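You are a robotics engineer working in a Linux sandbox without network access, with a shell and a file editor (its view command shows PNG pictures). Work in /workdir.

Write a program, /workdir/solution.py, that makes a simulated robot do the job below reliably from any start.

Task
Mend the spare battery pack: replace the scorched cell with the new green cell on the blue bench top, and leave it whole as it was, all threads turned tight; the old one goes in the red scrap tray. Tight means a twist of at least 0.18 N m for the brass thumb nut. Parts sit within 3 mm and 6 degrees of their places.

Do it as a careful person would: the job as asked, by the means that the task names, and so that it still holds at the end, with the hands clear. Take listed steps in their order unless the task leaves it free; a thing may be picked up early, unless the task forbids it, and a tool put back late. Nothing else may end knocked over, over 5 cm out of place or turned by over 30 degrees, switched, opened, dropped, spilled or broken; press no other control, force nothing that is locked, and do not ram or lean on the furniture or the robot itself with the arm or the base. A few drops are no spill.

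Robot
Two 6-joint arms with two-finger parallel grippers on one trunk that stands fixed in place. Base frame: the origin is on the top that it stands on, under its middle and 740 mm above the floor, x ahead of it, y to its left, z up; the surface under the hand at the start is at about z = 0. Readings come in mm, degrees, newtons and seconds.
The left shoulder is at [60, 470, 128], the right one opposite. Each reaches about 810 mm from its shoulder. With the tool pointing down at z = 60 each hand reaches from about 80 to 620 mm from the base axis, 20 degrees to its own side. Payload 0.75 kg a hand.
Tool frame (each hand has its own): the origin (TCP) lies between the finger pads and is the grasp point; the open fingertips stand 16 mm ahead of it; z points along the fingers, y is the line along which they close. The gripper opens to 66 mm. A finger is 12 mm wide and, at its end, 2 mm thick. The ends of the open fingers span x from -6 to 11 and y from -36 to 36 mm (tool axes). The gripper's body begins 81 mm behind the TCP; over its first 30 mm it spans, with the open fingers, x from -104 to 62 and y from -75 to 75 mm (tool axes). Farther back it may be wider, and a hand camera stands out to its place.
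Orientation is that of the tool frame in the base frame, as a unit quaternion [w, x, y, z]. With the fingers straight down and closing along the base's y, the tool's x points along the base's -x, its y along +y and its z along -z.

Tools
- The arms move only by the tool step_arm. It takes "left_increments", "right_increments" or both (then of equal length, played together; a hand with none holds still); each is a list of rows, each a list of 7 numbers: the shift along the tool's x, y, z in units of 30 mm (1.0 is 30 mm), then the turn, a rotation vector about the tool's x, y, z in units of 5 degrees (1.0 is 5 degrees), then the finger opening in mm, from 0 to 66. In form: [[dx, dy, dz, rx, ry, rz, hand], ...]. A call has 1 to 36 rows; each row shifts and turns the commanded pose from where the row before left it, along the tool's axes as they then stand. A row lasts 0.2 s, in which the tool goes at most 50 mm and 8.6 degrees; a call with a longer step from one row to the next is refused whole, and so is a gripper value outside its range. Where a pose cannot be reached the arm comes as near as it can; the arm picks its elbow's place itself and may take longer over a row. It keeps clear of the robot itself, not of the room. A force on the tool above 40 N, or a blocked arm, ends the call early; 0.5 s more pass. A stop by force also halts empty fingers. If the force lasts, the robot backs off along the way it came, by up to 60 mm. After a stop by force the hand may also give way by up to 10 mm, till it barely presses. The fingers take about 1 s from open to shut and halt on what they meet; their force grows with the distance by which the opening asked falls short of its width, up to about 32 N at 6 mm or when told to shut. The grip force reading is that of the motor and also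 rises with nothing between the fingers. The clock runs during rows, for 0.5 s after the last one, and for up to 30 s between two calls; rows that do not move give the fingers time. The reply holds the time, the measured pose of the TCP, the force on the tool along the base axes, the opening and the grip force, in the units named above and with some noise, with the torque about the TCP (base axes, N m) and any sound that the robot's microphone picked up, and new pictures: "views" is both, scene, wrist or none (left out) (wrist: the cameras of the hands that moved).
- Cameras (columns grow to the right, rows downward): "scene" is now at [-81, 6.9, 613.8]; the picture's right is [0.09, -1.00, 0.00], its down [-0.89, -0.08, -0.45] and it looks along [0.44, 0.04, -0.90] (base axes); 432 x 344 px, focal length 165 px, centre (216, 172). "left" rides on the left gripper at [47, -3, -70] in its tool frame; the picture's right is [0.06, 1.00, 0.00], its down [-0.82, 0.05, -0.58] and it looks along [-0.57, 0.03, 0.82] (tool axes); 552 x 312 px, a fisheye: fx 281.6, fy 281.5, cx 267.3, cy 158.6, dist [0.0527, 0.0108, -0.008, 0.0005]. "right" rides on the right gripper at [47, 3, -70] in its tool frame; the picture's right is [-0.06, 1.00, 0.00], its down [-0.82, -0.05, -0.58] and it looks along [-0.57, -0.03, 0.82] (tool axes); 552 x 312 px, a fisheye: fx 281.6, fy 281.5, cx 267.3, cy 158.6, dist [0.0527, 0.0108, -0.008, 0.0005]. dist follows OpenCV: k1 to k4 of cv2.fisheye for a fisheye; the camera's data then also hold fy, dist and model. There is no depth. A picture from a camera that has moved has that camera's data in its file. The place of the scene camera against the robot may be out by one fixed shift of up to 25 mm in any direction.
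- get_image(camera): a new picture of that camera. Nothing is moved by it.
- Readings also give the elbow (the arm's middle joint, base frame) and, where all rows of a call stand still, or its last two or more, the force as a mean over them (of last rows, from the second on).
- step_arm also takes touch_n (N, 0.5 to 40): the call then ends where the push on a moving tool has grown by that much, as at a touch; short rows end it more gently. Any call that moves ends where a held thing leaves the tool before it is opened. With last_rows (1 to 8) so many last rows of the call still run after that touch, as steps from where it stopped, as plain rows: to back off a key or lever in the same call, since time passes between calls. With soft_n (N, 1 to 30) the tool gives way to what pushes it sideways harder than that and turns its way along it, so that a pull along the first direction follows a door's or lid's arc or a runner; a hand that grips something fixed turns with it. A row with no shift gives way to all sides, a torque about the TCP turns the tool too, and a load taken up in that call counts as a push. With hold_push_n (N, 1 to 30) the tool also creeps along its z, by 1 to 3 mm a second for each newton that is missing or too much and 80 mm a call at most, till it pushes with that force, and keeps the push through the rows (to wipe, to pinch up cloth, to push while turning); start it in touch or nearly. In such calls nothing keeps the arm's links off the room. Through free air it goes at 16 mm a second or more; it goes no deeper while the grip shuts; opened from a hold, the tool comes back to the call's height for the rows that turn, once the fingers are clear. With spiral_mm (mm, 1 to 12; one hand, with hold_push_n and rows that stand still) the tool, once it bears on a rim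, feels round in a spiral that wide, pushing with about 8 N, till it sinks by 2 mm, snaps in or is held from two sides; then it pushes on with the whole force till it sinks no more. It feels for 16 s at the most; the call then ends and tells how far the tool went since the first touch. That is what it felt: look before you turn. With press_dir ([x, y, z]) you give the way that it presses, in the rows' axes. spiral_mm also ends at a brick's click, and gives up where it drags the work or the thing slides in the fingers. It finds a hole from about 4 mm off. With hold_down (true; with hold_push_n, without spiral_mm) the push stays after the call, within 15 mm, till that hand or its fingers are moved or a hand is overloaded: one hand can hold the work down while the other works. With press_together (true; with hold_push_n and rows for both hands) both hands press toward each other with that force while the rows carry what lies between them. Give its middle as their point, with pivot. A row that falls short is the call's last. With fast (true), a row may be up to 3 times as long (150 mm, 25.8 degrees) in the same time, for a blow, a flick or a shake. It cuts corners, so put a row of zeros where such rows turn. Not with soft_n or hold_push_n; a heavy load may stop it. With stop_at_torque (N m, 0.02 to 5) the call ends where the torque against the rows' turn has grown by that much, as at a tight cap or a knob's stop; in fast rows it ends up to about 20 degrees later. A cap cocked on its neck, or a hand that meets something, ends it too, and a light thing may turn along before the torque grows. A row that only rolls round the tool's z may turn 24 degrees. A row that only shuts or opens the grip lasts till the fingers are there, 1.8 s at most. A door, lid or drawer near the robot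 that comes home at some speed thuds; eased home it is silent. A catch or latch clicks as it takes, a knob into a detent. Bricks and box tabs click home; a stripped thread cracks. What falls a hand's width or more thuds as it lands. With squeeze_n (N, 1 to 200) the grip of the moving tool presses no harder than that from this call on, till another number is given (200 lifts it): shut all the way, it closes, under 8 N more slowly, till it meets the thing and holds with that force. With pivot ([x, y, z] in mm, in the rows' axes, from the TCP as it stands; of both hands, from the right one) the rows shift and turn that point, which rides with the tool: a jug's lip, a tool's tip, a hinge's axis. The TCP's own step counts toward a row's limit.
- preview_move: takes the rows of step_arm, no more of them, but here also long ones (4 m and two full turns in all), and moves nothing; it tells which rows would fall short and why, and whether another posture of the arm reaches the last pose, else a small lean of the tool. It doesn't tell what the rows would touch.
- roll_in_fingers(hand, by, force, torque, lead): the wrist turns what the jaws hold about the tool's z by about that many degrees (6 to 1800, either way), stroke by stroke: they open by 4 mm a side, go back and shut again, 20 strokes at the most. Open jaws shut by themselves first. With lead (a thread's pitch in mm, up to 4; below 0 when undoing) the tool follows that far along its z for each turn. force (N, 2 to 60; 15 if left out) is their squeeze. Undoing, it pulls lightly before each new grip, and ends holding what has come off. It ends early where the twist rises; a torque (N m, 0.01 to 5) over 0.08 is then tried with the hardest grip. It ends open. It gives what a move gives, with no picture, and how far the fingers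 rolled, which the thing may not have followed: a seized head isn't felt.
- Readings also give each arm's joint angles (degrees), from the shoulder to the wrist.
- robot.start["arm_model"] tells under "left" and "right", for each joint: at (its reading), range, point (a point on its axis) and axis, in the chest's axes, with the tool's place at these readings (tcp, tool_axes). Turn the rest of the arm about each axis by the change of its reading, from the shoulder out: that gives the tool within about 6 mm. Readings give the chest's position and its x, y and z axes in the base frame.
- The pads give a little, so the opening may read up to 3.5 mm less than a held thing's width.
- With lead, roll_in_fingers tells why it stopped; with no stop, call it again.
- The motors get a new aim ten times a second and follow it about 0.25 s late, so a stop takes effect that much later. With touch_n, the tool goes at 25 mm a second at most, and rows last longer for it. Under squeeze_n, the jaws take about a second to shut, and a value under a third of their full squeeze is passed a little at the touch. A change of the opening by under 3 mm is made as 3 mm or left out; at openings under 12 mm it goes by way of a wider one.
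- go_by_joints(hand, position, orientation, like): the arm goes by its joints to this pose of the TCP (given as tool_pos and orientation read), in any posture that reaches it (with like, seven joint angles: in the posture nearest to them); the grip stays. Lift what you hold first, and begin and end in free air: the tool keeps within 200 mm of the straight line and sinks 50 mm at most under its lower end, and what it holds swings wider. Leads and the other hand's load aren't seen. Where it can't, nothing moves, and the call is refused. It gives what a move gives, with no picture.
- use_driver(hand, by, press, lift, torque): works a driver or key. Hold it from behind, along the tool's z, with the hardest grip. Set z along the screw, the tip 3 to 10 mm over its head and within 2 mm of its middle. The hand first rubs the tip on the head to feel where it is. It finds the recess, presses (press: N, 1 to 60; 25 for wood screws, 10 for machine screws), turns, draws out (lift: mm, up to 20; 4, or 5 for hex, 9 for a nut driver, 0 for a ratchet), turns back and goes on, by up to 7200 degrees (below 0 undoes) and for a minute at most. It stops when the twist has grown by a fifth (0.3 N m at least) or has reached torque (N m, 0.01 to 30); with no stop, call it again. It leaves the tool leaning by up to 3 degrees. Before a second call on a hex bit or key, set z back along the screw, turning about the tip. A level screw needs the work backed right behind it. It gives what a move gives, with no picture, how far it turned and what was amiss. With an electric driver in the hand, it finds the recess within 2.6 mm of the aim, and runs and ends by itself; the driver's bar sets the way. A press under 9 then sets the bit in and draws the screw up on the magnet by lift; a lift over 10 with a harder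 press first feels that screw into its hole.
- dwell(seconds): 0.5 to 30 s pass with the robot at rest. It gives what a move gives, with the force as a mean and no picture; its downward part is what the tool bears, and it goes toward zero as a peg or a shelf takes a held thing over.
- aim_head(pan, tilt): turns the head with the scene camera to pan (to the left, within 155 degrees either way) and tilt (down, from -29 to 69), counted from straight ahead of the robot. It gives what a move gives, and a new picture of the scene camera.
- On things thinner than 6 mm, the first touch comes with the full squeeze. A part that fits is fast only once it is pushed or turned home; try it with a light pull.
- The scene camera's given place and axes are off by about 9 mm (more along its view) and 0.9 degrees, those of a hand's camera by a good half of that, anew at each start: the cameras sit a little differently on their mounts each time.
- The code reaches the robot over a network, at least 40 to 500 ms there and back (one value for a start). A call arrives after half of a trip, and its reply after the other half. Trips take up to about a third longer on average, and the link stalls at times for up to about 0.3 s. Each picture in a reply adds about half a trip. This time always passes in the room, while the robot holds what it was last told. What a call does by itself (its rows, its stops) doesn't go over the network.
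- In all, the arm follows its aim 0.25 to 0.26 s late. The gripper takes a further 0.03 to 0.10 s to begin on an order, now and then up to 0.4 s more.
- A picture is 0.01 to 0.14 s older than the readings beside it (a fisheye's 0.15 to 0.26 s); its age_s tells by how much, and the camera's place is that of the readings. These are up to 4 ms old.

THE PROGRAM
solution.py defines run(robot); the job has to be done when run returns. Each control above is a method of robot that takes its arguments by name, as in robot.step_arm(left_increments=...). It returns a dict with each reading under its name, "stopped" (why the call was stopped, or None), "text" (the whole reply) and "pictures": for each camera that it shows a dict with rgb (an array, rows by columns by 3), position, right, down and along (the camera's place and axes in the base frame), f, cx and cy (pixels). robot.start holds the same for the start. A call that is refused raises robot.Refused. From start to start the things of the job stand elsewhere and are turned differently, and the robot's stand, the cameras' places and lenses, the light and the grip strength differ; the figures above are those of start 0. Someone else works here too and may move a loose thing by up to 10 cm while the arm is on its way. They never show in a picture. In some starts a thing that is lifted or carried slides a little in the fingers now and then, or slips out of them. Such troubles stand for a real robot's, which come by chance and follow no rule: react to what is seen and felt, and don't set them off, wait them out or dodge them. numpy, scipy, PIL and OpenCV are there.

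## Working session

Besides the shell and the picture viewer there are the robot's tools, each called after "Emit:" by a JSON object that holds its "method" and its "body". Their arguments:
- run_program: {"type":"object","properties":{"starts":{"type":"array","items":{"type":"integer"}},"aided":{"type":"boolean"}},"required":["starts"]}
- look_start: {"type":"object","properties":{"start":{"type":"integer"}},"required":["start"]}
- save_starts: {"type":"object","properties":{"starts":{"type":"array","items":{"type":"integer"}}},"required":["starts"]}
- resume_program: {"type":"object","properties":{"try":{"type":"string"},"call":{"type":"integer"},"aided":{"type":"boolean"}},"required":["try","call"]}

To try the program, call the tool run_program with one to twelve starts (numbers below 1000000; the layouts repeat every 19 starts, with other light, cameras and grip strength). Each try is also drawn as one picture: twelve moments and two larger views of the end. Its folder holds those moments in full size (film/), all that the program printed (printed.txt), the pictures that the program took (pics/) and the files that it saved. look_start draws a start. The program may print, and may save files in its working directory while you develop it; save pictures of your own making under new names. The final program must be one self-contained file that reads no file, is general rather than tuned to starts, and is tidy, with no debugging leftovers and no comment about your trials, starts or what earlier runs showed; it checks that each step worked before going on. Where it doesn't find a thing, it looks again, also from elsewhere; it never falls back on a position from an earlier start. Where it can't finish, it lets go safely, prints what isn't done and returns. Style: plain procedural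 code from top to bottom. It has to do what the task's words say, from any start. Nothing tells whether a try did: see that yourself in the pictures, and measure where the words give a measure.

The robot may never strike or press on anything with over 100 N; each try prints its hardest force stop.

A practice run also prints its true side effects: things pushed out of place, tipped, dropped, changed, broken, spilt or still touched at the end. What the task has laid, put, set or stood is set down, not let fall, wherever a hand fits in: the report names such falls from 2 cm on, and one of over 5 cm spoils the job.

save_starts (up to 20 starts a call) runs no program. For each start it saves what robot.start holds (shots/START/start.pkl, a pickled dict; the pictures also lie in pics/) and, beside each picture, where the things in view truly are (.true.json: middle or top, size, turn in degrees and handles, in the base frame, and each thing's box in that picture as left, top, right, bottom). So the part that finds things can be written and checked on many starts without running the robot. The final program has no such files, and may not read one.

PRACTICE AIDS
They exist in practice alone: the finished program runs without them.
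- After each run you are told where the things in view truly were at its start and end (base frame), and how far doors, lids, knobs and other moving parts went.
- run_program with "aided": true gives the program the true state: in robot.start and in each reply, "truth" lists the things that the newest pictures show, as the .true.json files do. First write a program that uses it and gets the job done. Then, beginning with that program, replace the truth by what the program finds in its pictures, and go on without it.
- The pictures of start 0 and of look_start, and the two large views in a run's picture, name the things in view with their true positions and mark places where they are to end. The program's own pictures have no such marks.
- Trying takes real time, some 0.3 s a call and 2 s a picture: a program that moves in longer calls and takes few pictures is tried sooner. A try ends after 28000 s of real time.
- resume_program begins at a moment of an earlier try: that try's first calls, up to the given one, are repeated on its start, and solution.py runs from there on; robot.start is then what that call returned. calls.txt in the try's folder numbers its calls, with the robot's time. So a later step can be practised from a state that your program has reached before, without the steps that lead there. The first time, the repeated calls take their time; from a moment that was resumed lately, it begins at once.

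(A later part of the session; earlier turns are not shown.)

```bash
cd /workdir; cat src/k_cells.py src/l_run.py dev/devlog.py dev/an.py dev/tr.py dev/sf.py dev/core.py
```

```text
# ------------------------------------------------------------------ the cells
# A cell's z points along it, to the end that is up in the pack.

HANDOVER = pose((200, 30, 200), (-45, 0, 0)) @ flat(0, 0, -CELL_LENGTH / 2, 90)
SIDE_GRIP = tool_pose((-4, 0, 19), 0, 90)


def read_slots(job):
    """Find the scorched cell's slot and, from its neighbours, whether the red end belongs up there."""
    arm, pack = job.left, job.pack
    ring = np.array([placed(flat(0, 0, 83.6, yaw), (10.5, 0, 0)) for yaw in range(0, 360, 12)])
    votes = {colour: np.zeros(4) for colour in ("red", "dark", "seen")}
    for roll, offset in ((0, (-20, 0)), (60, (-20, 0)), (-60, (-40, 0)), (110, (0, 0)), (-110, (0, 0))):
        view = viewpoint(arm, placed(pack.pose, (0, 0, 80)), roll, offset, 235)
        if strain_of(arm, view) > 15:
            continue
        move_over(arm, view)
        picture = look(arm)
        if not locate(arm, picture, pack):
            continue
        for k, x in enumerate(SLOT_X):
            pixels = project(picture, placed(inv(camera_of(arm, picture)) @ pack.pose, ring + (x, 0, 0)))
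            red = colour_votes(picture, "red", pixels) > 0.5
            dull = sample(picture.rgb, pixels).max(2) < 0.55 * np.median(picture.rgb[picture.colours["blue"], 1])
            clear = sample(picture.clear, pixels) > 0.99
            votes["red"][k] += (red & ~dull).sum()
            votes["dark"][k] += (dull & clear).sum()
            votes["seen"][k] += clear.sum()
        log_note('slots', votes)  #DEV
        if votes["seen"].min() >= 20:
            dark, red = votes["dark"] / votes["seen"], votes["red"] / votes["seen"]
            slot = int(dark.argmax())
            same = np.array([(k - slot) % 2 == 0 for k in range(4) if k != slot])
            says_up = (np.delete(red, slot) > 0.4) == same
            if dark[slot] > 0.6 and np.delete(dark, slot).max() < 0.4 and len(set(says_up)) == 1:
                return slot, bool(says_up[0])
    raise Trouble("the scorched cell cannot be told from the others")


def pick_lying(job, arm, cell):
    """Take a lying cell by its side, as low as the cradle's rails allow."""
    set_opening(arm, 46.0)
    for lift in (5, 7, 9):
        approach(job, arm, cell, lambda: flat(-lift, 0) @ SIDE_GRIP, 38)
        if close_on(arm, cell):
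            lift_off(job, arm)
            return
        shift(arm, (0, 0, 50))
    raise Trouble(f"the {cell.name} cannot be gripped")


def hand_over(job, giver, taker):
    """Pass the cell between the hands over the middle of the bench."""
    cell = giver.load
    grips = {"left": flat(0, 0, 0, 90 - heading(job.cell_grip)) @ job.cell_grip, "right": SIDE_GRIP}
    grip = grips[taker.name]
    respin(giver, grips[giver.name])
    set_opening(taker, 58.0)
    move_over(taker, HANDOVER @ grip @ pose((0, 0, -130)))
    move_over(giver, HANDOVER @ inv(giver.hold))
    for standoff in (70, 95, 55, 110, 80):
        look_past_load(giver)
        seen = Record(**{**vars(cell), "pose": tool_now(giver) @ giver.hold, "turns": 0,
                         "doubt": np.array([8, 8, 5, 2, 2, 2])})
        travel(taker, seen.pose @ grip @ pose((0, 0, -standoff)))
        if not locate(taker, look(taker), seen, 40):
            continue
        goal = seen.pose @ grip
        settle(taker, goal @ pose((0, 0, -36)), 1.5)
        if not locate(taker, look(taker), seen, 0) or norm(gap(goal, seen.pose @ grip)[:3]) > 6:
            continue
        cell.pose = seen.pose
        if glide(taker, cell.pose @ grip) < 3 and close_on(taker, cell):
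            giver.load = None
            set_opening(giver, 58.0)
            shift(giver, -110 * tool_now(giver)[:3, 2], 25.0)
            look_past_load(taker)
            go_home(giver)
            return
        shift(taker, -45 * tool_now(taker)[:3, 2])
    raise Trouble(f"the {taker.name} hand does not get hold of the {cell.name}")


def tray_place(arm, tray):
    """The held cell's pose on the tray's floor that the arm reaches best, leaning the hand if it must."""
    def cost(option):
        goal = place_for(*option) @ inv(arm.hold)
        strain = strain_of(arm, goal) + strain_of(arm, raised(goal, SAFE_HEIGHT))
        return strain + 0.5 * abs(option[1]) + (0.05 * abs(joints_for(arm, goal)[5]) if strain < 1000 else 0)

    def place_for(yaw, lean):
        return tray.pose @ flat(0, 0, TRAY_FLOOR + 16 + 0.2 * abs(lean), yaw) @ LYING @ flat(0, 0, 0, lean)

    return place_for(*min(((yaw, lean) for yaw in range(0, 360, 30) for lean in (0, -14, 14, -28, 28)), key=cost))


def lay_in_tray(job, arm):
    cell, tray = arm.load, job.tray
    for _ in range(5):
        before, place = tray.pose, tray_place(arm, tray)
        move_over(arm, raised(place @ inv(arm.hold), 80))
        if not locate(arm, look_past_load(arm), tray):
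            seek(arm, tray)
        elif norm(gap(before, tray.pose)[:2]) < 15 and set_down(arm, flat(*gap(before, tray.pose)[:2]) @ place):
            break
    else:
        raise Trouble("the old cell cannot be laid in the scrap tray")
    shift(arm, (0, 0, 30))
    picture = look(arm)
    if locate(arm, picture, tray, 40) and locate(arm, picture, cell, 40):
        middle = placed(inv(tray.pose) @ cell.pose, (0, 0, CELL_LENGTH / 2))
        log_note('in tray', middle)  #DEV
        if (abs(middle) > (*TRAY[0].half, 35)).any():
            raise Dropped("the old cell is not in the scrap tray", arm, cell)


def find_scorched_cell(job):
    job.slot, red_up = read_slots(job)
    job.old.spot = flat(SLOT_X[job.slot], 0, SEAT["cell"])
    job.cell_grip = best_grip(job.left, "old cell", job.pack.pose @ job.old.spot, SAFE_HEIGHT - SEAT["cell"])
    if not red_up:
        job.new.shape = [Record(**{**vars(b), "bottom": CELL_LENGTH - b.top, "top": CELL_LENGTH - b.bottom})
                         for b in NEW_CELL]
    seek(use(job, job.right), job.tray, flat(250, -200))


def scrap_old_cell(job):
    if job.old.spot is None:
        pick_lying(job, use(job, job.right), job.old)
    else:
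        pick(job, use(job, job.left), job.old, lambda: job.cell_grip)
        hand_over(job, job.left, job.right)
    lay_in_tray(job, job.right)


def fit_new_cell(job):
    if job.new.pose is None:
        seek(job.right, job.new, flat(200, -150, CRADLE_HEIGHT) @ LYING)
    pick_lying(job, use(job, job.right), job.new)
    hand_over(job, job.right, job.left)
    respin(job.left, job.cell_grip)
    insert(job, job.left, flat(SLOT_X[job.slot], 0, SEAT["cell"]))
    job.empty_slot = None
    if not sits_right(job, job.left, job.new):
        log_note('! the new cell does not sit right')  #DEV
        pass

# ------------------------------------------------------------------ the job

def new_job(robot):
    job = Record(left=new_arm(robot, "left"), right=new_arm(robot, "right"), pack=new_thing("pack", BASE, 180),
                 old=new_thing("old cell", OLD_CELL, 360), new=new_thing("new cell", NEW_CELL, 360),
                 tray=new_thing("scrap tray", TRAY, 180), free=np.zeros(GRID.shape[:2], bool),
                 slot=None, empty_slot=None)
    job.pack.doubt = np.array([8, 8, 0.3, 0.15, 0.15, 4])
    job.parts = {name: new_thing(name, shape, 180)
                 for name, shape in (("spacer", SPACER), ("board", BOARD), ("hood", HOOD))}
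    job.nuts = [new_thing("nut", NUT, 0) for _ in STUD_X]
    for name, part in job.parts.items():
        part.spot = flat(0, 0, SEAT[name])
    for nut, x in zip(job.nuts, STUD_X):
        nut.spot, nut.stud_x, nut.roll = flat(x, 0, SEAT["nut"]), x, 0.0
    dress_pack(job)
    return job


def use(job, arm):
    """Get the other arm out of the way."""
    other = job.right if arm is job.left else job.left
    if radius_of(other, tool_now(other)[:3, 3]) > 260 or tool_now(other)[2, 3] < 280:
        go_home(other)
    return arm


def look_round(job):
    go_home(job.right)
    survey(job, job.left)
    go_home(job.left)
    survey(job, job.right)
    for thing in [*job.parts.values(), *job.nuts]:
        thing.pose = job.pack.pose @ thing.spot


def take_off_nut(job, nut):
    if nut.spot is not None:
        arm = nut.arm = use(job, nut_arm(job, nut.stud_x))
        unscrew(job, arm, nut)
        low, high = roll_range(arm, nut)
        pick(job, arm, nut, lambda: rolled_grip(arm, nut, np.clip(0, low, high)) @ pose((-2, 0, 0)))
        park(job, arm)


def take_off(job, part):
    if part.spot is not None:
        arm = use(job, job.left)
        part.grip = best_grip(arm, part.name, job.pack.pose @ part.spot, SAFE_HEIGHT - SEAT[part.name])
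        pick(job, arm, part, lambda: part.grip)
        park(job, arm)


def put_back(job, part):
    arm = use(job, job.left)
    pick(job, arm, part, lambda: part.grip)
    insert(job, arm, flat(0, 0, SEAT[part.name]))
    if not sits_right(job, arm, part):
        log_note('! does not sit right', part.name)  #DEV
        pass


def put_back_nut(job, nut):
    arm = use(job, nut.arm)
    pick(job, arm, nut, lambda: rolled_grip(arm, nut, nut.roll) @ pose((-2, 0, 0)))
    spot = flat(nut.stud_x, 0, NUT_REST)
    nut.pose = job.pack.pose @ spot
    low, high = roll_range(arm, nut)
    respin(arm, rolled_grip(arm, nut, np.clip(0, low, high)))
    insert(job, arm, spot)
    dress_pack(job)
    screw_down(job, arm, nut)


def steps_of(job):
    parts = job.parts
    return [("look round", look_round, ()),
            *(("take off a nut", take_off_nut, (nut,)) for nut in job.nuts),
            *((f"take off the {name}", take_off, (parts[name],)) for name in ("hood", "board", "spacer")),
            ("find the scorched cell and the tray", find_scorched_cell, ()),
            ("scrap the old cell", scrap_old_cell, ()),
            ("fit the new cell", fit_new_cell, ()),
            *((f"put back the {name}", put_back, (parts[name],)) for name in ("spacer", "board", "hood")),
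            *(("screw on a nut", put_back_nut, (nut,)) for nut in job.nuts)]


def find_dropped(job, arm, thing):
    set_opening(arm, 66.0)
    around = flat(*thing.pose[:2, 3], 0, heading(thing.pose))
    if "cell" in thing.name:
        arm, around = use(job, job.right), raised(around, 16) @ LYING
    thing.pose = None
    seek(arm, thing, around)


def persist(job, step, things):
    """Do a step; after a slip, find what fell and take the step up again."""
    for _ in range(3):
        try:
            return step(job, *things)
        except Dropped as drop:
            print(f"{drop.args[0]}.")
            log_note('! DROP', drop.args[0])  #DEV
            find_dropped(job, *drop.args[1:])
    raise Trouble("things keep slipping")


def let_go(job):
    """Set down whatever is held and draw the hands back."""
    for arm in (job.left, job.right):
        try:
            if arm.load is not None:
                park(job, use(job, arm))
            set_opening(arm, 66.0)
            go_home(arm)
        except (Trouble, arm.robot.Refused) as trouble:
            print(f"The {arm.name} hand is not clear: {trouble.args[0]}.")


def run(robot):
    job = new_job(robot)
    job = dev_start(robot, job)  #DEV
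    steps = steps_of(job)
    for number, (_, step, things) in enumerate(steps):
        if dev_skip(job, number, _): continue  #DEV
        try:
            persist(job, step, things)
        except (Trouble, robot.Refused) as trouble:
            print(f"Stopped: {trouble.args[0]}. Not done: {', '.join(name for name, _, _ in steps[number:])}.")
            log_note('STOPPED', trouble.args[0], traceback.format_exc()[-900:]); look(job.left); look(job.right)  #DEV
            break
    else:
        print("The pack is mended.")
    let_go(job)
# ---- development only
import pickle, time, traceback, os
np.set_printoptions(suppress=True, precision=2, linewidth=220)
DEV = Record(calls=0, t=0.0, truth=None, pics=[], force=0, trace=[], resume=None)
OUT = open('log.txt', 'w', buffering=1)
def log_note(*a): print(f'  [{DEV.calls}]', *a, file=OUT)
def log_call(arm, reply):
    DEV.calls += 1; DEV.t = reply['time_s']; DEV.F = reply[arm.name + '_ft_force']
    DEV.trace.append(dict(call=DEV.calls, t=DEV.t, name=arm.name, aim=arm.aim.copy(), joints=arm.joints.copy(), tool=tool_now(arm), F=DEV.F, T=reply[arm.name + '_torque'], width=arm.width, grip=reply[arm.name + '_grasp_force'], stopped=arm.stopped, by=[f.name for f in traceback.extract_stack()][-7:-2]))
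    if arm.stopped: log_note('STOP', arm.name, arm.stopped[:110], DEV.F)
    for l in reply['text'].split('\n'):
        if any(k in l for k in ('sound', 'heard', 'short', 'click', 'thud', 'crack')): log_note('TEXT', l[:200])
    if reply.get('pictures'):
        DEV.truth = reply.get('truth')
        DEV.pics.append(dict(call=DEV.calls, name=arm.name, joints=arm.joints, width=arm.width, errors=arm.errors.copy(), hold=arm.hold, load=arm.load and arm.load.name, truth=DEV.truth, mount=arm.mount))
def fits_text(fits): return ' '.join('%.2f/%.2f/%d%s' % (f.share, f.colour, f.support, 't' if getattr(f, 'tracked', 0) else '') for f in sorted(fits, key=lambda f: -f.merit)[:3])
def log_fits(arm, picture, thing, fits, fit):
    DEV.pics[-1].setdefault('fits', []).append((thing.name, thing.shape, None if fit is None else fit.relative, None if thing.pose is None else inv(camera_of(arm, picture)) @ thing.pose))
    if fit is None: log_note(arm.name[0], 'NO', thing.name, fits_text(fits)); return
    P = fit.pose; d = '' if thing.pose is None else gap(thing.pose, P)
    log_note(arm.name[0], thing.name, P[:3, 3].round(1), round(heading(P), 1), 'd', d, fits_text(fits), *(['e', fit.state[:6]] if thing.name == 'pack' else []))
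def log_hold(arm, picture, fits, fit):
    DEV.pics[-1].setdefault('fits', []).append(('hold', arm.load.shape, None if fit is None else fit.relative, inv(mount_of(arm)) @ arm.hold))
    log_note(arm.name[0], 'hold', arm.load.name, 'w', arm.width, 'NO' if fit is None else gap(arm.hold, mount_of(arm) @ fit.relative), fits_text(fits))
def log_settle(arm, goal, points, attempt):
    log_note(arm.name[0], 'settle', attempt, gap(goal, tool_now(arm)), 'F', DEV.F)
def dev_start(robot, job):
    now = robot.start['time_s']
    if now < 1: return job
    import glob
    best = None
    for f in sorted(glob.glob('/workdir/runs/*/job*.pkl')):
        got = pickle.load(open(f, 'rb'))
        if len(got) < 3: continue
        miss = norm(got[0].left.joints - job.left.joints) + norm(got[0].right.joints - job.right.joints) + abs(got[2] - now) + 10 * norm(got[0].left.mount[:3, 3] - job.left.mount[:3, 3]) * 0
        if best is None or miss < best[0]: best = miss, f, got
    print('resuming', best[:2])
    job, DEV.calls, DEV.t = best[2]; DEV.resume = int(best[1].split('job')[-1][:-4])
    job.left.robot = job.right.robot = robot
    return job


def dev_skip(job, number, name):
    if DEV.resume and number < DEV.resume: return True
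    robot = job.left.robot; job.left.robot = job.right.robot = None
    pickle.dump((job, DEV.calls, DEV.t), open(f'job{number}.pkl', 'wb')); job.left.robot = job.right.robot = robot
    print(f'== {number} {name} call {DEV.calls} t {DEV.t} cpu {time.process_time():.0f}', file=OUT); print(f'{number}:{DEV.calls}', end=' ')
    return number >= UNTIL
real_run = run
def run(robot):
    try: real_run(robot)
    except Exception: print(traceback.format_exc()[-700:]); log_note(traceback.format_exc())
    pickle.dump(DEV.pics, open('pics.pkl', 'wb')); pickle.dump(DEV.trace, open('trace.pkl', 'wb')); print('end call', DEV.calls, 't', DEV.t)
import sys,re,glob
# anomalies of a run: python3 dev/an.py 020 [starts] [from=step] [to=step]
a=dict(x.split('=') for x in sys.argv[1:] if '=' in x); args=[x for x in sys.argv[1:] if '=' not in x]
for d in sorted(glob.glob(f'/workdir/runs/{args[0]}_start*'),key=lambda d:int(d.split('start')[-1])):
    s=d.split('start')[-1]
    if args[1:] and s not in args[1:]: continue
    print('-----',s); step=0
    for l in open(d+'/log.txt'):
        l=re.sub(r' +',' ',l.rstrip()); l=l.split(' e [')[0]
        if l.startswith('=='): step=int(l.split()[1]); continue
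        if not int(a.get('from',0))<=step<=int(a.get('to',99)): continue
        v=re.findall(r'\[([-\d. e+]+)\]',l); v=[[float(x) for x in q.split()] for q in v]; six=[q for q in v if len(q)==6]
        show=any(k in l for k in (' NO','STOP','TEXT','blocked','REFUSED','Error','File','!'))
        if ' hold ' in l and six and (max(map(abs,six[0][:3]))>float(a.get('hold',2.5))): show=True
        elif ' d [' in l and six and step>0 and max(map(abs,six[0][:3]))>float(a.get('d',4.5)): show=True
        elif 'settle' in l and six and (max(map(abs,six[0][:2]))>1.8 or abs(six[0][2])>3 or re.search('settle [34]',l)): show=True
        if show: print(step,l[:int(a.get('w',135))])
import pickle,numpy as np,sys
np.set_printoptions(suppress=True, precision=2, linewidth=220, floatmode='fixed')
for t in pickle.load(open(f'/workdir/runs/{sys.argv[1]}/trace.pkl','rb')):
    if int(sys.argv[2])<=t['call']<=int(sys.argv[3]): print(t['call'],t['name'][0],t['tool'][:3,3].round(1),'q',t['joints'],'aim-q',t['aim']-t['joints'],t['F'],t['width'],t['by'][-2:], *([t['T']] if len(sys.argv)>4 else []))
import sys; exec(open('/workdir/dev/core.py').read())
import argparse
p=argparse.ArgumentParser(); p.add_argument('run'); p.add_argument('calls',nargs='+',type=int); p.add_argument('-c',type=int,default=2); p.add_argument('-s',type=float,default=1.5); p.add_argument('-p',action='store_true')
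a=p.parse_args(); os.path.exists('/workdir/dev/a.png') and os.remove('/workdir/dev/a.png'); show_fits(a.run,a.calls,a.c,a.s,a.p)
import pickle,glob,sys,time
for f in ['_head']+sorted(p.split('/')[-1][:-3] for p in glob.glob('/workdir/src/[a-y]_*.py')): exec(compile(open(f'/workdir/src/{f}.py').read(),f,'exec'))
np.set_printoptions(suppress=True, precision=2, linewidth=200)
sys.path.insert(0,'/workdir/dev')
from mont import mont
def ovl(pic,pts,rel,s=2,img=None,col=(0,255,0)):
    if img is None: img=cv2.resize(np.ascontiguousarray(pic.lens['rgb'][...,::-1]),None,fx=s,fy=s,interpolation=cv2.INTER_CUBIC)
    X=placed(rel,pts)
    for u in (project(pic,X[X[:,2]>1])+.5)*s-.5: cv2.circle(img,tuple(int(v) for v in np.round(np.clip(u,-1e3,1e4)*16)),10,col,-1,cv2.LINE_AA,4)
    return img
def flipall(ims): return [np.ascontiguousarray(i[::-1,::-1]) for i in ims]
def dataset(run,h,start=None):
    L=pickle.load(open(f'/workdir/runs/{run}/log.pkl','rb')); st=L[0] if start is None else pickle.load(open(f'/workdir/shots/{start}/start.pkl','rb'))
    arm=new_arm(Record(start=st),h); P=[]
    for i,r in enumerate(L[1:]):
        if h in r.get('pictures',{}):
            take_readings(arm,r.get('state',r)); p=new_picture(arm,r['pictures'][h]); p.i=i+1; p.truth=r.get('truth'); P.append(p)
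    return arm,P
DEBUG=False
import json,os,builtins
for _n in ('log_note','log_call','log_fits','log_hold','log_settle'): globals()[_n]=lambda *a,**k: None
def run_job(run,step):
    return pickle.load(open(f'/workdir/runs/{run}/job{step}.pkl','rb'))[0]
def run_pics(run):
    out={}
    for p in pickle.load(open(f'/workdir/runs/{run}/pics.pkl','rb')): out[p['call']]=p
    return out
def run_picture(run,call,arm=None,P=None):
    P=P or run_pics(run); p=P[call]
    if arm is None:
        job=run_job(run,sorted(int(f.split('job')[-1][:-4]) for f in glob.glob(f'/workdir/runs/{run}/job*.pkl'))[0]); arm=getattr(job,p['name'])
    fs=sorted((x for x in glob.glob(f'/workdir/runs/{run}/pics/*.json') if 'true' not in x and not x.split('/')[-1].startswith('000')),key=lambda x:int(x.split('/')[-1].split('_')[0]))
    f=fs[len(fs)-len(P)+sorted(P).index(call)][:-5]
    lens=json.load(open(f+'.json')); lens['rgb']=cv2.imread(f+'.png')[...,::-1]
    arm.joints,arm.width,arm.errors,arm.hold=p['joints'],p['width'],p['errors'].copy(),p['hold']
    pic=new_picture(arm,lens); pic.info=p; pic.file=f
    return arm,pic
def show_fits(run,calls,cols=2,s=1.5,plain=False):
    P=run_pics(run); ims=[]
    for c in calls:
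        c=min(P,key=lambda k:abs(k-c-0.1)); arm,pic=run_picture(run,c,P=P); img=ovl(pic,np.zeros((0,3)),np.eye(4),s)
        for name,shape,rel,prior in ([] if plain else pic.info.get('fits',[])):
            r=rel if rel is not None else prior
            if r is None: continue
            pts=visible_edges(shape,inv(r)[:3,3],3)[0]; img=ovl(pic,pts,r,s,img,(0,255,0) if rel is not None else (0,0,255))
        img=flipall([img])[0]; cv2.putText(img,f'{run} {c}',(4,16),cv2.FONT_HERSHEY_SIMPLEX,0.5,(0,255,255),1); ims.append(img)
    mont(ims,'/workdir/dev/a.png',cols,1)
```

```bash
cd /workdir; python3 dev/an.py 021 2 4 9 13 from=11 to=11; grep -h -A25 "== 11" runs/021_start3/log.txt | cut -c1-170
```

```text
----- 2
11  [391] l NO pack 0.00/1.00/0t
11  [394] l NO pack 0.00/0.00/0t
11  [396] l NO pack 0.00/0.00/0t
11  [398] l NO pack 0.00/0.00/0t
11  [400] l NO pack 0.00/0.00/0t
11  [402] l NO pack 0.00/0.00/0t
11  [402] STOPPED the pack does not show beside the hood Traceback (most recent call last):
11  File "solution.py", line 1584, in run
11  File "solution.py", line 1557, in persist
11  File "solution.py", line 1514, in put_back
11  File "solution.py", line 1171, in insert
11  File "solution.py", line 1135, in sight_pack
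11  [410] l settle glide [ 0.54 -0.22 3.47 -0.19 -0.17 -0.06] F [-2.3, 1.4, 13.6]
----- 4
11  [423] l NO pack 0.00/1.00/0t
11  [426] l NO pack 0.00/0.00/0t
11  [428] l NO pack 0.00/0.00/0t
11  [430] l NO pack 0.00/0.00/0t
11  [432] l NO pack 0.00/0.00/0t
11  [434] l NO pack 0.00/0.00/0t
11  [434] STOPPED the pack does not show beside the hood Traceback (most recent call last):
11  File "solution.py", line 1584, in run
11  File "solution.py", line 1557, in persist
11  File "solution.py", line 1514, in put_back
11  File "solution.py", line 1171, in insert
11  File "solution.py", line 1135, in sight_pack
11  [439] l hold hood w 54.8 [ 0.66 -0.01 6.34 -0.01 -0.03 -0.16] 0.95/0.86/197 0.95/0.85/197 0.95/0.85/197
----- 9
11  [409] l settle 3 [ 0.46 -0.55 0.9 -0.06 -0.08 0. ] F [-0.6, 0.3, -1.3]
11  [417] l NO pack 0.00/1.00/0t
11  [420] l NO pack 0.00/0.00/0t
11  [422] l NO pack 0.00/0.00/0t
11  [424] l NO pack 0.00/0.00/0t
11  [426] l NO pack 0.00/0.00/0t
11  [428] l NO pack 0.00/0.00/0t
11  [428] STOPPED the pack does not show beside the hood Traceback (most recent call last):
11  File "solution.py", line 1584, in run
11  File "solution.py", line 1557, in persist
11  File "solution.py", line 1514, in put_back
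11  File "solution.py", line 1171, in insert
11  File "solution.py", line 1135, in sight_pack
----- 13
11  [404] l NO pack 0.00/1.00/0t
11  [407] l NO pack 0.00/0.00/0t
11  [409] l NO pack 0.00/0.00/0t
11  [411] l NO pack 0.00/0.00/0t
11  [413] l NO pack 0.00/0.00/0t
11  [415] l NO pack 0.00/0.00/0t
11  [415] STOPPED the pack does not show beside the hood Traceback (most recent call last):
11  File "solution.py", line 1584, in run
11  File "solution.py", line 1557, in persist
11  File "solution.py", line 1514, in put_back
11  File "solution.py", line 1171, in insert
11  File "solution.py", line 1135, in sight_pack
== 11 put back the hood call 386 t 788.1 cpu 130
  [389] l hood [260.4 389.7   0.9] -105.1 d [ 0.41  0.19  0.1   0.04  0.06 -0.05] 0.98/1.00/133 0.98/1.00/133 0.98/1.00/133
  [390] l settle 0 [-0.44  0.08  0.04 -0.1  -0.13 -0.03] F [-0.7, -0.3, 1.2]
  [391] l hood [260.3 390.    0.9] -105.1 d [-0.09  0.24 -0.06  0.07 -0.13  0.04] 0.97/1.00/139 0.97/0.99/140 0.97/1.00/139
  [393] l settle glide [-0.87 -0.17  0.01 -0.13 -0.13 -0.14] F [-0.5, 0.3, 2.3]
  [394] l settle 1 [ 0.17 -0.37  0.03 -0.16 -0.09 -0.09] F [-2.8, 0.5, -2.0]
  [396] l hold hood w 54.6 [ 0.14  0.59 -0.2  -0.02  0.17 -0.02] 0.86/0.89/182
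  [398] l hold hood w 54.6 [ 0.06 -0.35 -0.01  0.21 -0.   -0.05] 0.93/0.92/189
  [402] l hold hood w 54.6 [-0.15  0.28  0.04 -0.16  0.07 -0.01] 0.96/0.87/205
  [402] l pack [160.9 117.5   0.1] -86.5 d [-0.02  0.11 -0.01 -0.02  0.   -0.04] 0.87/1.00/53t 0.89/1.00/55 0.89/1.00/55 e [ 0.57  0.18 -0.4  -1.31 -1.74 -3.84]
  [404] l hold hood w 54.6 [ 0.    0.08  0.02 -0.05 -0.04  0.04] 0.92/0.83/195
  [407] l settle 3 [-0.28  0.49 -2.05  0.22  0.06 -0.07] F [1.0, -5.3, -0.9]
  [412] l settle glide [-0.02  0.12 -0.58  0.07  0.2  -0.13] F [-0.9, -0.3, 0.2]
  [413] l hold hood w 54.6 [-0.11  0.06  0.03 -0.03  0.02 -0.04] 0.95/0.95/204
  [416] l settle 3 [ 0.02 -0.42  0.24 -0.12  0.06 -0.03] F [0.1, -1.4, -4.6]
  [417] l settle glide [ 0.34  0.3   0.65 -0.2  -0.09  0.02] F [1.0, 0.3, -0.5]
  [418] l hold hood w 54.6 [ 0.46  0.09 -0.08 -0.06  0.3   0.  ] 0.84/0.95/173
  [418] lag [ 0.39  0.67 -0.4   0.48  0.67 -0.88]
  [419] l settle glide [ 0.52 -0.24  1.28 -0.23 -0.2   0.1 ] F [0.3, 0.3, 8.6]
  [420] l hold hood w 54.6 [ 0.31  0.09 -0.07 -0.06  0.2  -0.01] 0.90/0.95/190
  [420] lag [ 0.73 -0.48  0.15  1.14 -0.45  0.55]
  [423] l pack [161.4 117.6   0.1] -86.5 d [ 0.48  0.05  0.05 -0.01  0.08 -0.04] 0.88/0.90/158 0.88/0.88/159 0.89/0.88/159 e [ 0.59  0.19 -0.36 -1.37 -1.76 -3.89]
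  [423] l hood [161.5 117.2  14.1] -86.5 d [ 0.04 -0.38 -0.01  0.02  0.    0.07] 0.90/0.99/115
  [423] sits hood [-0.06 -0.39  0.02  0.15 -0.38 -0.04]
== 12 screw on a nut call 423 t 842.2 cpu 137
  [427] l nut [ 19.4 199.7  -3. ] 165.0 d [ 0.07 -0.33 -0.93  0.01 -0.07  0.01] 0.66/1.00/31 0.85/1.00/34 0.66/1.00/31
```

```bash
cd /workdir; for s in 0 3 17; do echo ---- $s; sed -n '/== 12/,$p' runs/021_start$s/log.txt | grep -E "twist|height|STOP|==|blocked|lag|TEXT" | cut -c1-150 | awk '{ if ($2=="twist") printf "%s(%.0f) ", $3,$4; else print "\n"$0 }' | grep -v '^$'; done
```

```text
---- 0
== 12 screw on a nut call 413 t 778.9 cpu 126
  [436] lag [ 0.78  0.18 -0.39]
  [465] STOP right stopped in row 13 (right hand): the torque grew by the amount asked; the commanded pose is now the measured on [-0.8, -0.9, 0.2]
  [468] nut height 121.0
  [477] STOP right stopped in row 6 (right hand): the torque grew by the amount asked; the commanded pose is now the measured one [1.1, 2.2, -3.8]
  [480] nut height 120.0
  [490] STOP right stopped in row 3 (right hand): the torque grew by the amount asked; the commanded pose is now the measured one [0.4, 1.7, -2.3]
  [493] nut height 119.0
  [503] STOP right stopped in row 3 (right hand): the torque grew by the amount asked; the commanded pose is now the measured one [0.4, 1.8, -1.3]
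  [506] nut height 120.0
  [506] STOPPED a nut does not turn tight Traceback (most recent call last):
---- 3
== 12 screw on a nut call 423 t 842.2 cpu 137
  [446] lag [-0.49  0.55 -0.42]
  [478] STOP left stopped in row 3 (left hand): the torque grew by the amount asked; the commanded pose is now the measured one [0.6, 1.4, 0.4]
  [481] nut height 117.0
-0.07(37) -0.08(35) -0.13(32) -0.15(29) -0.15(26) -0.19(24) -0.26(21) -0.28(18) -0.36(15) 
== 13 screw on a nut call 501 t 1002.6 cpu 152
  [522] lag [-0.57  0.26 -0.56]
  [554] STOP left stopped in row 3 (left hand): the torque grew by the amount asked; the commanded pose is now the measured one [0.4, 0.9, -0.3]
  [557] nut height 117.0
-0.13(38) -0.18(35) -0.18(32) -0.22(30) -0.27(27) -0.31(24) 
---- 17
== 12 screw on a nut call 418 t 806.2 cpu 125
  [442] lag [ 0.01 -1.05  0.12]
  [471] STOP left stopped in row 14 (left hand): the torque grew by the amount asked; the commanded pose is now the measured one [0.2, -0.5, 0.4]
  [474] nut height 117.0
-0.01(37) -0.06(35) -0.01(31) -0.05(29) 0.0(25) -0.05(23) -0.05(20) -0.04(16) -0.09(14) -0.05(10) -0.05(8) -0.07(5) -0.05(2) -0.09(-1) -0.02(-5) -0.09(-7) -0.16(-10) -0.17(-13) -0.2(-15) -0.24(-19) -0.26(39) -0.23(36) -0.27(34) -0.34(31) 
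== 13 screw on a nut call 512 t 987.5 cpu 142
  [539] lag [0.42 1.43 0.34]
  [571] STOP right stopped in row 3 (right hand): the torque grew by the amount asked; the commanded pose is now the measured one [-0.5, 1.3, 0.6]
  [574] nut height 120.0
  [584] STOP right stopped in row 2 (right hand): the torque grew by the amount asked; the commanded pose is now the measured one [-1.7, -3.9, 2.9]
  [587] nut height 116.0
-0.11(-42) -0.13(-38) -0.1(-36) -0.06(-32) -0.16(-30) -0.18(-27) -0.2(-24) -0.22(-21) -0.26(-19) -0.35(-16) 
  [607] STOPPED row 1 steps farther than a row can; nothing moved ^^^^^^^^^^^^^
```

```bash
cd /workdir; python3 dev/sf.py 021_start2 391 394 396 402 -s 1.3; cp dev/a.png dev/b.png; python3 dev/sf.py 021_start3 402 404 413 420 -s 1.3
```

```text
(no output)
```

View /workdir/dev/b.png

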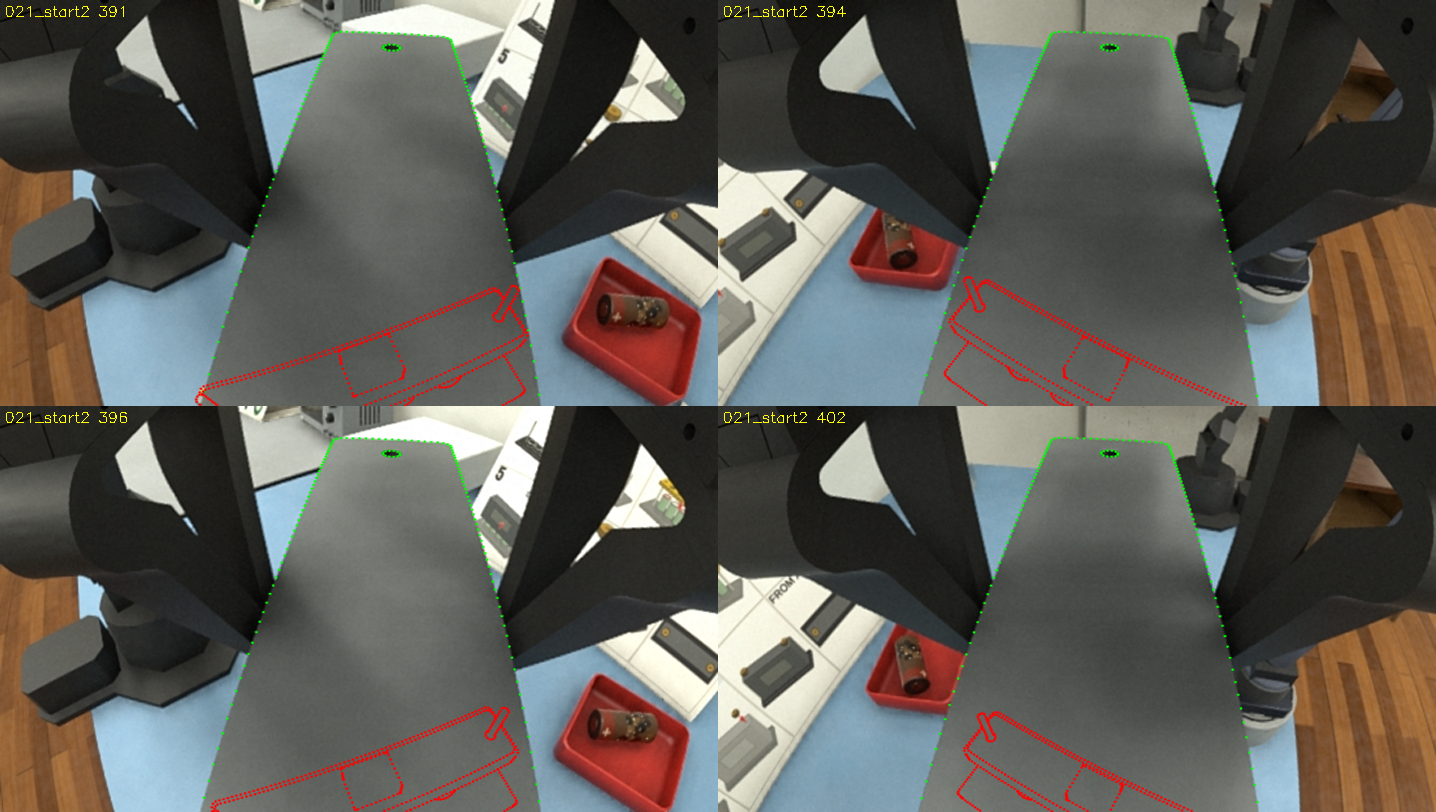

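View /workdir/dev/a.png

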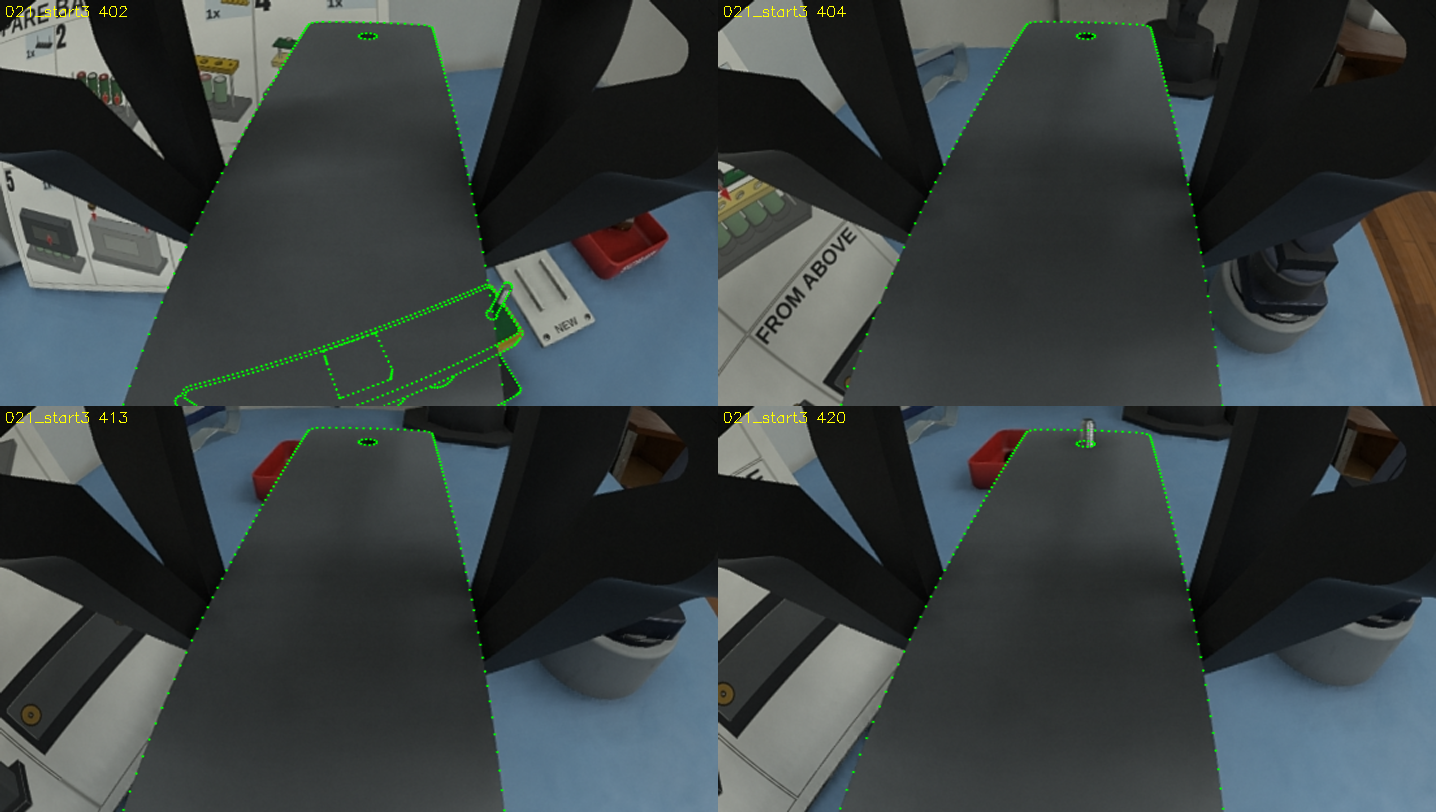

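```bash
cd /workdir; python3 dev/sf.py 021_start0 468 480 493 506 -s 1.4; sed -n '/== 12/,$p' runs/021_start0/log.txt | cut -c1-190 | head -70
```

```text
== 12 screw on a nut call 413 t 778.9 cpu 126
  [418] r nut [ 369.7 -390.6    0.1] 14.9 d [ 0.01 -0.14  0.09 -0.1   0.1   0.02] 0.68/1.00/36 0.68/1.00/36 0.00/1.00/0
  [419] r settle 0 [-0.44 -0.93  0.21  0.11  0.06 -0.11] F [1.1, 0.0, 2.0]
  [420] r nut [ 369.6 -390.4   -0.1] 14.9 d [ 0.13  0.3  -0.04 -0.07  0.05  0.01] 0.85/1.00/48 0.85/1.00/48 0.17/1.00/0
  [422] r settle glide [ 0.34 -0.23  0.42  0.13  0.02 -0.14] F [0.5, 0.6, 3.5]
  [422] r settle 0 [ 0.34 -0.23  0.42  0.13  0.02 -0.14] F [0.5, 0.6, 3.5]
  [424] r hold nut w 24.8 [-0.13  0.    0.38  0.06 -0.01  0.  ] 0.88/1.00/52
  [426] r hold nut w 24.8 [-0.09  0.03  0.04 -0.16 -0.24 -0.  ] 0.87/1.00/51
  [430] r hold nut w 24.8 [-0.24  0.22  0.33 -0.17 -0.09  0.  ] 0.78/1.00/41
  [430] r pack [168.8  54.6  -0.2] 85.0 d [ 1.54  3.43  0.01  0.03 -0.01  1.  ] 0.85/1.00/112 0.89/1.00/125 0.89/1.00/124 e [ 0.31  0.13 -0.    0.34  0.7   4.81]
  [432] r hold nut w 24.8 [-0.    0.    0.02 -0.06 -0.03 -0.  ] 0.78/1.00/42
  [434] r settle 2 [-0.52  0.26 -0.5  -0.05  0.02  0.07] F [0.0, 0.9, -3.1]
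  [435] r settle glide [ 0.7   0.14  0.56  0.1   0.05 -0.04] F [0.2, 1.9, 6.2]
  [436] r hold nut w 24.8 [-0.02 -0.09 -0.05 -0.28 -0.02 -0.  ] 0.81/1.00/44
  [436] lag [ 0.78  0.18 -0.39]
  [441] r pack [169.2  54.2  -0.2] 85.1 d [ 0.32 -0.42  0.   -0.    0.12  0.01] 0.63/0.99/66 0.65/0.99/68 0.62/0.99/65 e [0.34 0.12 0.01 0.27 0.67 4.86]
  [442] r settle 0 [-0.1  -0.5   1.04  0.1  -0.27 -0.09] F [-0.3, -0.1, 1.7]
  [443] r pack [169.2  54.3  -0.2] 85.2 d [0.04 0.12 0.01 0.01 0.03 0.15] 0.68/0.97/69t 0.69/0.97/71 0.69/0.97/71 e [0.34 0.06 0.12 0.24 0.61 4.88]
  [445] r settle glide [ 0.04 -0.32 -0.09 -0.03  0.12 -0.15] F [-0.1, 0.7, 2.1]
  [445] r settle 0 [ 0.04 -0.32 -0.09 -0.03  0.12 -0.15] F [-0.1, 0.7, 2.1]
  [465] STOP right stopped in row 13 (right hand): the torque grew by the amount asked; the commanded pose is now the measured on [-0.8, -0.9, 0.2]
  [468] nut height 121.0
  [468] r pack [170.3  54.5  -0.2] 85.2 d [ 1.1   0.21 -0.07  0.   -0.04  0.01] 0.65/0.84/85 0.65/0.84/86 0.65/0.84/85 e [0.35 0.04 0.11 0.26 0.61 4.89]
  [471] r pack [170.6  54.9  -0.3] 85.1 d [ 0.28  0.39 -0.09 -0.01  0.05 -0.14] 0.77/0.97/83t 0.75/0.98/80 0.76/0.98/80 e [0.35 0.04 0.03 0.21 0.65 4.92]
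  [472] r settle 1 [ 0.02  0.34  0.44  0.18  0.06 -0.13] F [0.5, -0.4, 2.7]
  [473] r pack [170.6  55.   -0.4] 85.0 d [-0.01  0.11 -0.05  0.01  0.04 -0.1 ] 0.62/0.98/51t 0.57/0.98/49 0.58/0.98/47 e [ 0.32 -0.03  0.04  0.19  0.63  4.94]
  [475] r settle glide [ 0.34  0.38 -0.22 -0.12  0.08 -0.2 ] F [-0.4, 1.1, 2.6]
  [475] r settle 0 [ 0.34  0.38 -0.22 -0.12  0.08 -0.2 ] F [-0.4, 1.1, 2.6]
  [477] STOP right stopped in row 6 (right hand): the torque grew by the amount asked; the commanded pose is now the measured one [1.1, 2.2, -3.8]
  [480] nut height 120.0
  [480] r pack [170.1  53.8  -0.4] 85.1 d [-0.46 -1.15  0.03  0.11  0.06  0.15] 0.76/0.99/181 0.76/0.99/183 0.76/0.99/182 e [ 0.33 -0.03  0.08  0.15  0.67  4.96]
  [483] r pack [170.3  54.3  -0.4] 85.1 d [ 0.21  0.43 -0.05 -0.02 -0.04  0.02] 0.74/0.98/74t 0.77/0.99/82 0.76/0.99/81 e [ 0.32 -0.02  0.    0.18  0.76  4.94]
  [485] r settle 1 [ 0.   -0.16  0.15 -0.02 -0.01  0.42] F [0.4, 1.0, 1.9]
  [486] r pack [170.3  54.4  -0.4] 85.1 d [-0.03  0.16 -0.03  0.02 -0.   -0.06] 0.69/0.99/63t 0.69/0.99/68 0.69/0.99/67 e [ 0.26 -0.1   0.08  0.19  0.73  4.95]
  [488] r settle glide [ 0.37 -0.01 -0.44 -0.07  0.03  0.09] F [-0.3, 1.2, 1.9]
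  [488] r settle 0 [ 0.37 -0.01 -0.44 -0.07  0.03  0.09] F [-0.3, 1.2, 1.9]
  [490] STOP right stopped in row 3 (right hand): the torque grew by the amount asked; the commanded pose is now the measured one [0.4, 1.7, -2.3]
  [493] nut height 119.0
  [493] r pack [170.6  53.9  -0.5] 84.9 d [ 0.32 -0.47 -0.03 -0.07 -0.03 -0.19] 0.74/0.97/84 0.74/0.97/83 0.74/0.97/82 e [ 0.26 -0.1   0.06  0.21  0.7   4.95]
  [496] r pack [170.7  54.   -0.5] 84.9 d [ 0.08  0.06 -0.01 -0.03 -0.01 -0.01] 0.77/0.98/86t 0.79/0.98/90 0.79/0.98/89 e [ 0.27 -0.1   0.03  0.24  0.7   4.95]
  [498] r settle 1 [-0.03  0.25 -0.42  0.01 -0.01  0.16] F [0.0, 0.6, 2.7]
  [499] r pack [170.5  54.1  -0.5] 84.9 d [-0.19  0.1  -0.03 -0.01 -0.01  0.02] 0.75/0.99/79t 0.75/0.99/81 0.75/0.99/81 e [ 0.22 -0.12  0.04  0.25  0.69  4.94]
  [501] r settle glide [ 0.06  0.3  -0.05  0.07 -0.02 -0.02] F [0.2, 1.5, 2.1]
  [501] r settle 0 [ 0.06  0.3  -0.05  0.07 -0.02 -0.02] F [0.2, 1.5, 2.1]
  [503] STOP right stopped in row 3 (right hand): the torque grew by the amount asked; the commanded pose is now the measured one [0.4, 1.8, -1.3]
  [506] nut height 120.0
  [506] r pack [170.6  54.2  -0.5] 85.2 d [ 0.06  0.08 -0.01 -0.08  0.01  0.25] 0.77/0.96/90 0.77/0.96/90 0.77/0.96/89 e [ 0.21 -0.12  0.01  0.26  0.66  4.95]
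  [506] STOPPED a nut does not turn tight Traceback (most recent call last):
  File "solution.py", line 1584, in run
    persist(job, step, things)
    ~~~~~~~^^^^^^^^^^^^^^^^^^^
  File "solution.py", line 1557, in persist
    return step(job, *things)
  File "solution.py", line 1529, in put_back_nut
    screw_down(job, arm, nut)
    ~~~~~~~~~~^^^^^^^^^^^^^^^
  File "solution.py", line 1309, in screw_down
    raise Trouble("a nut does not turn tight")
<run_path>.Trouble: a nut does not turn tight
```

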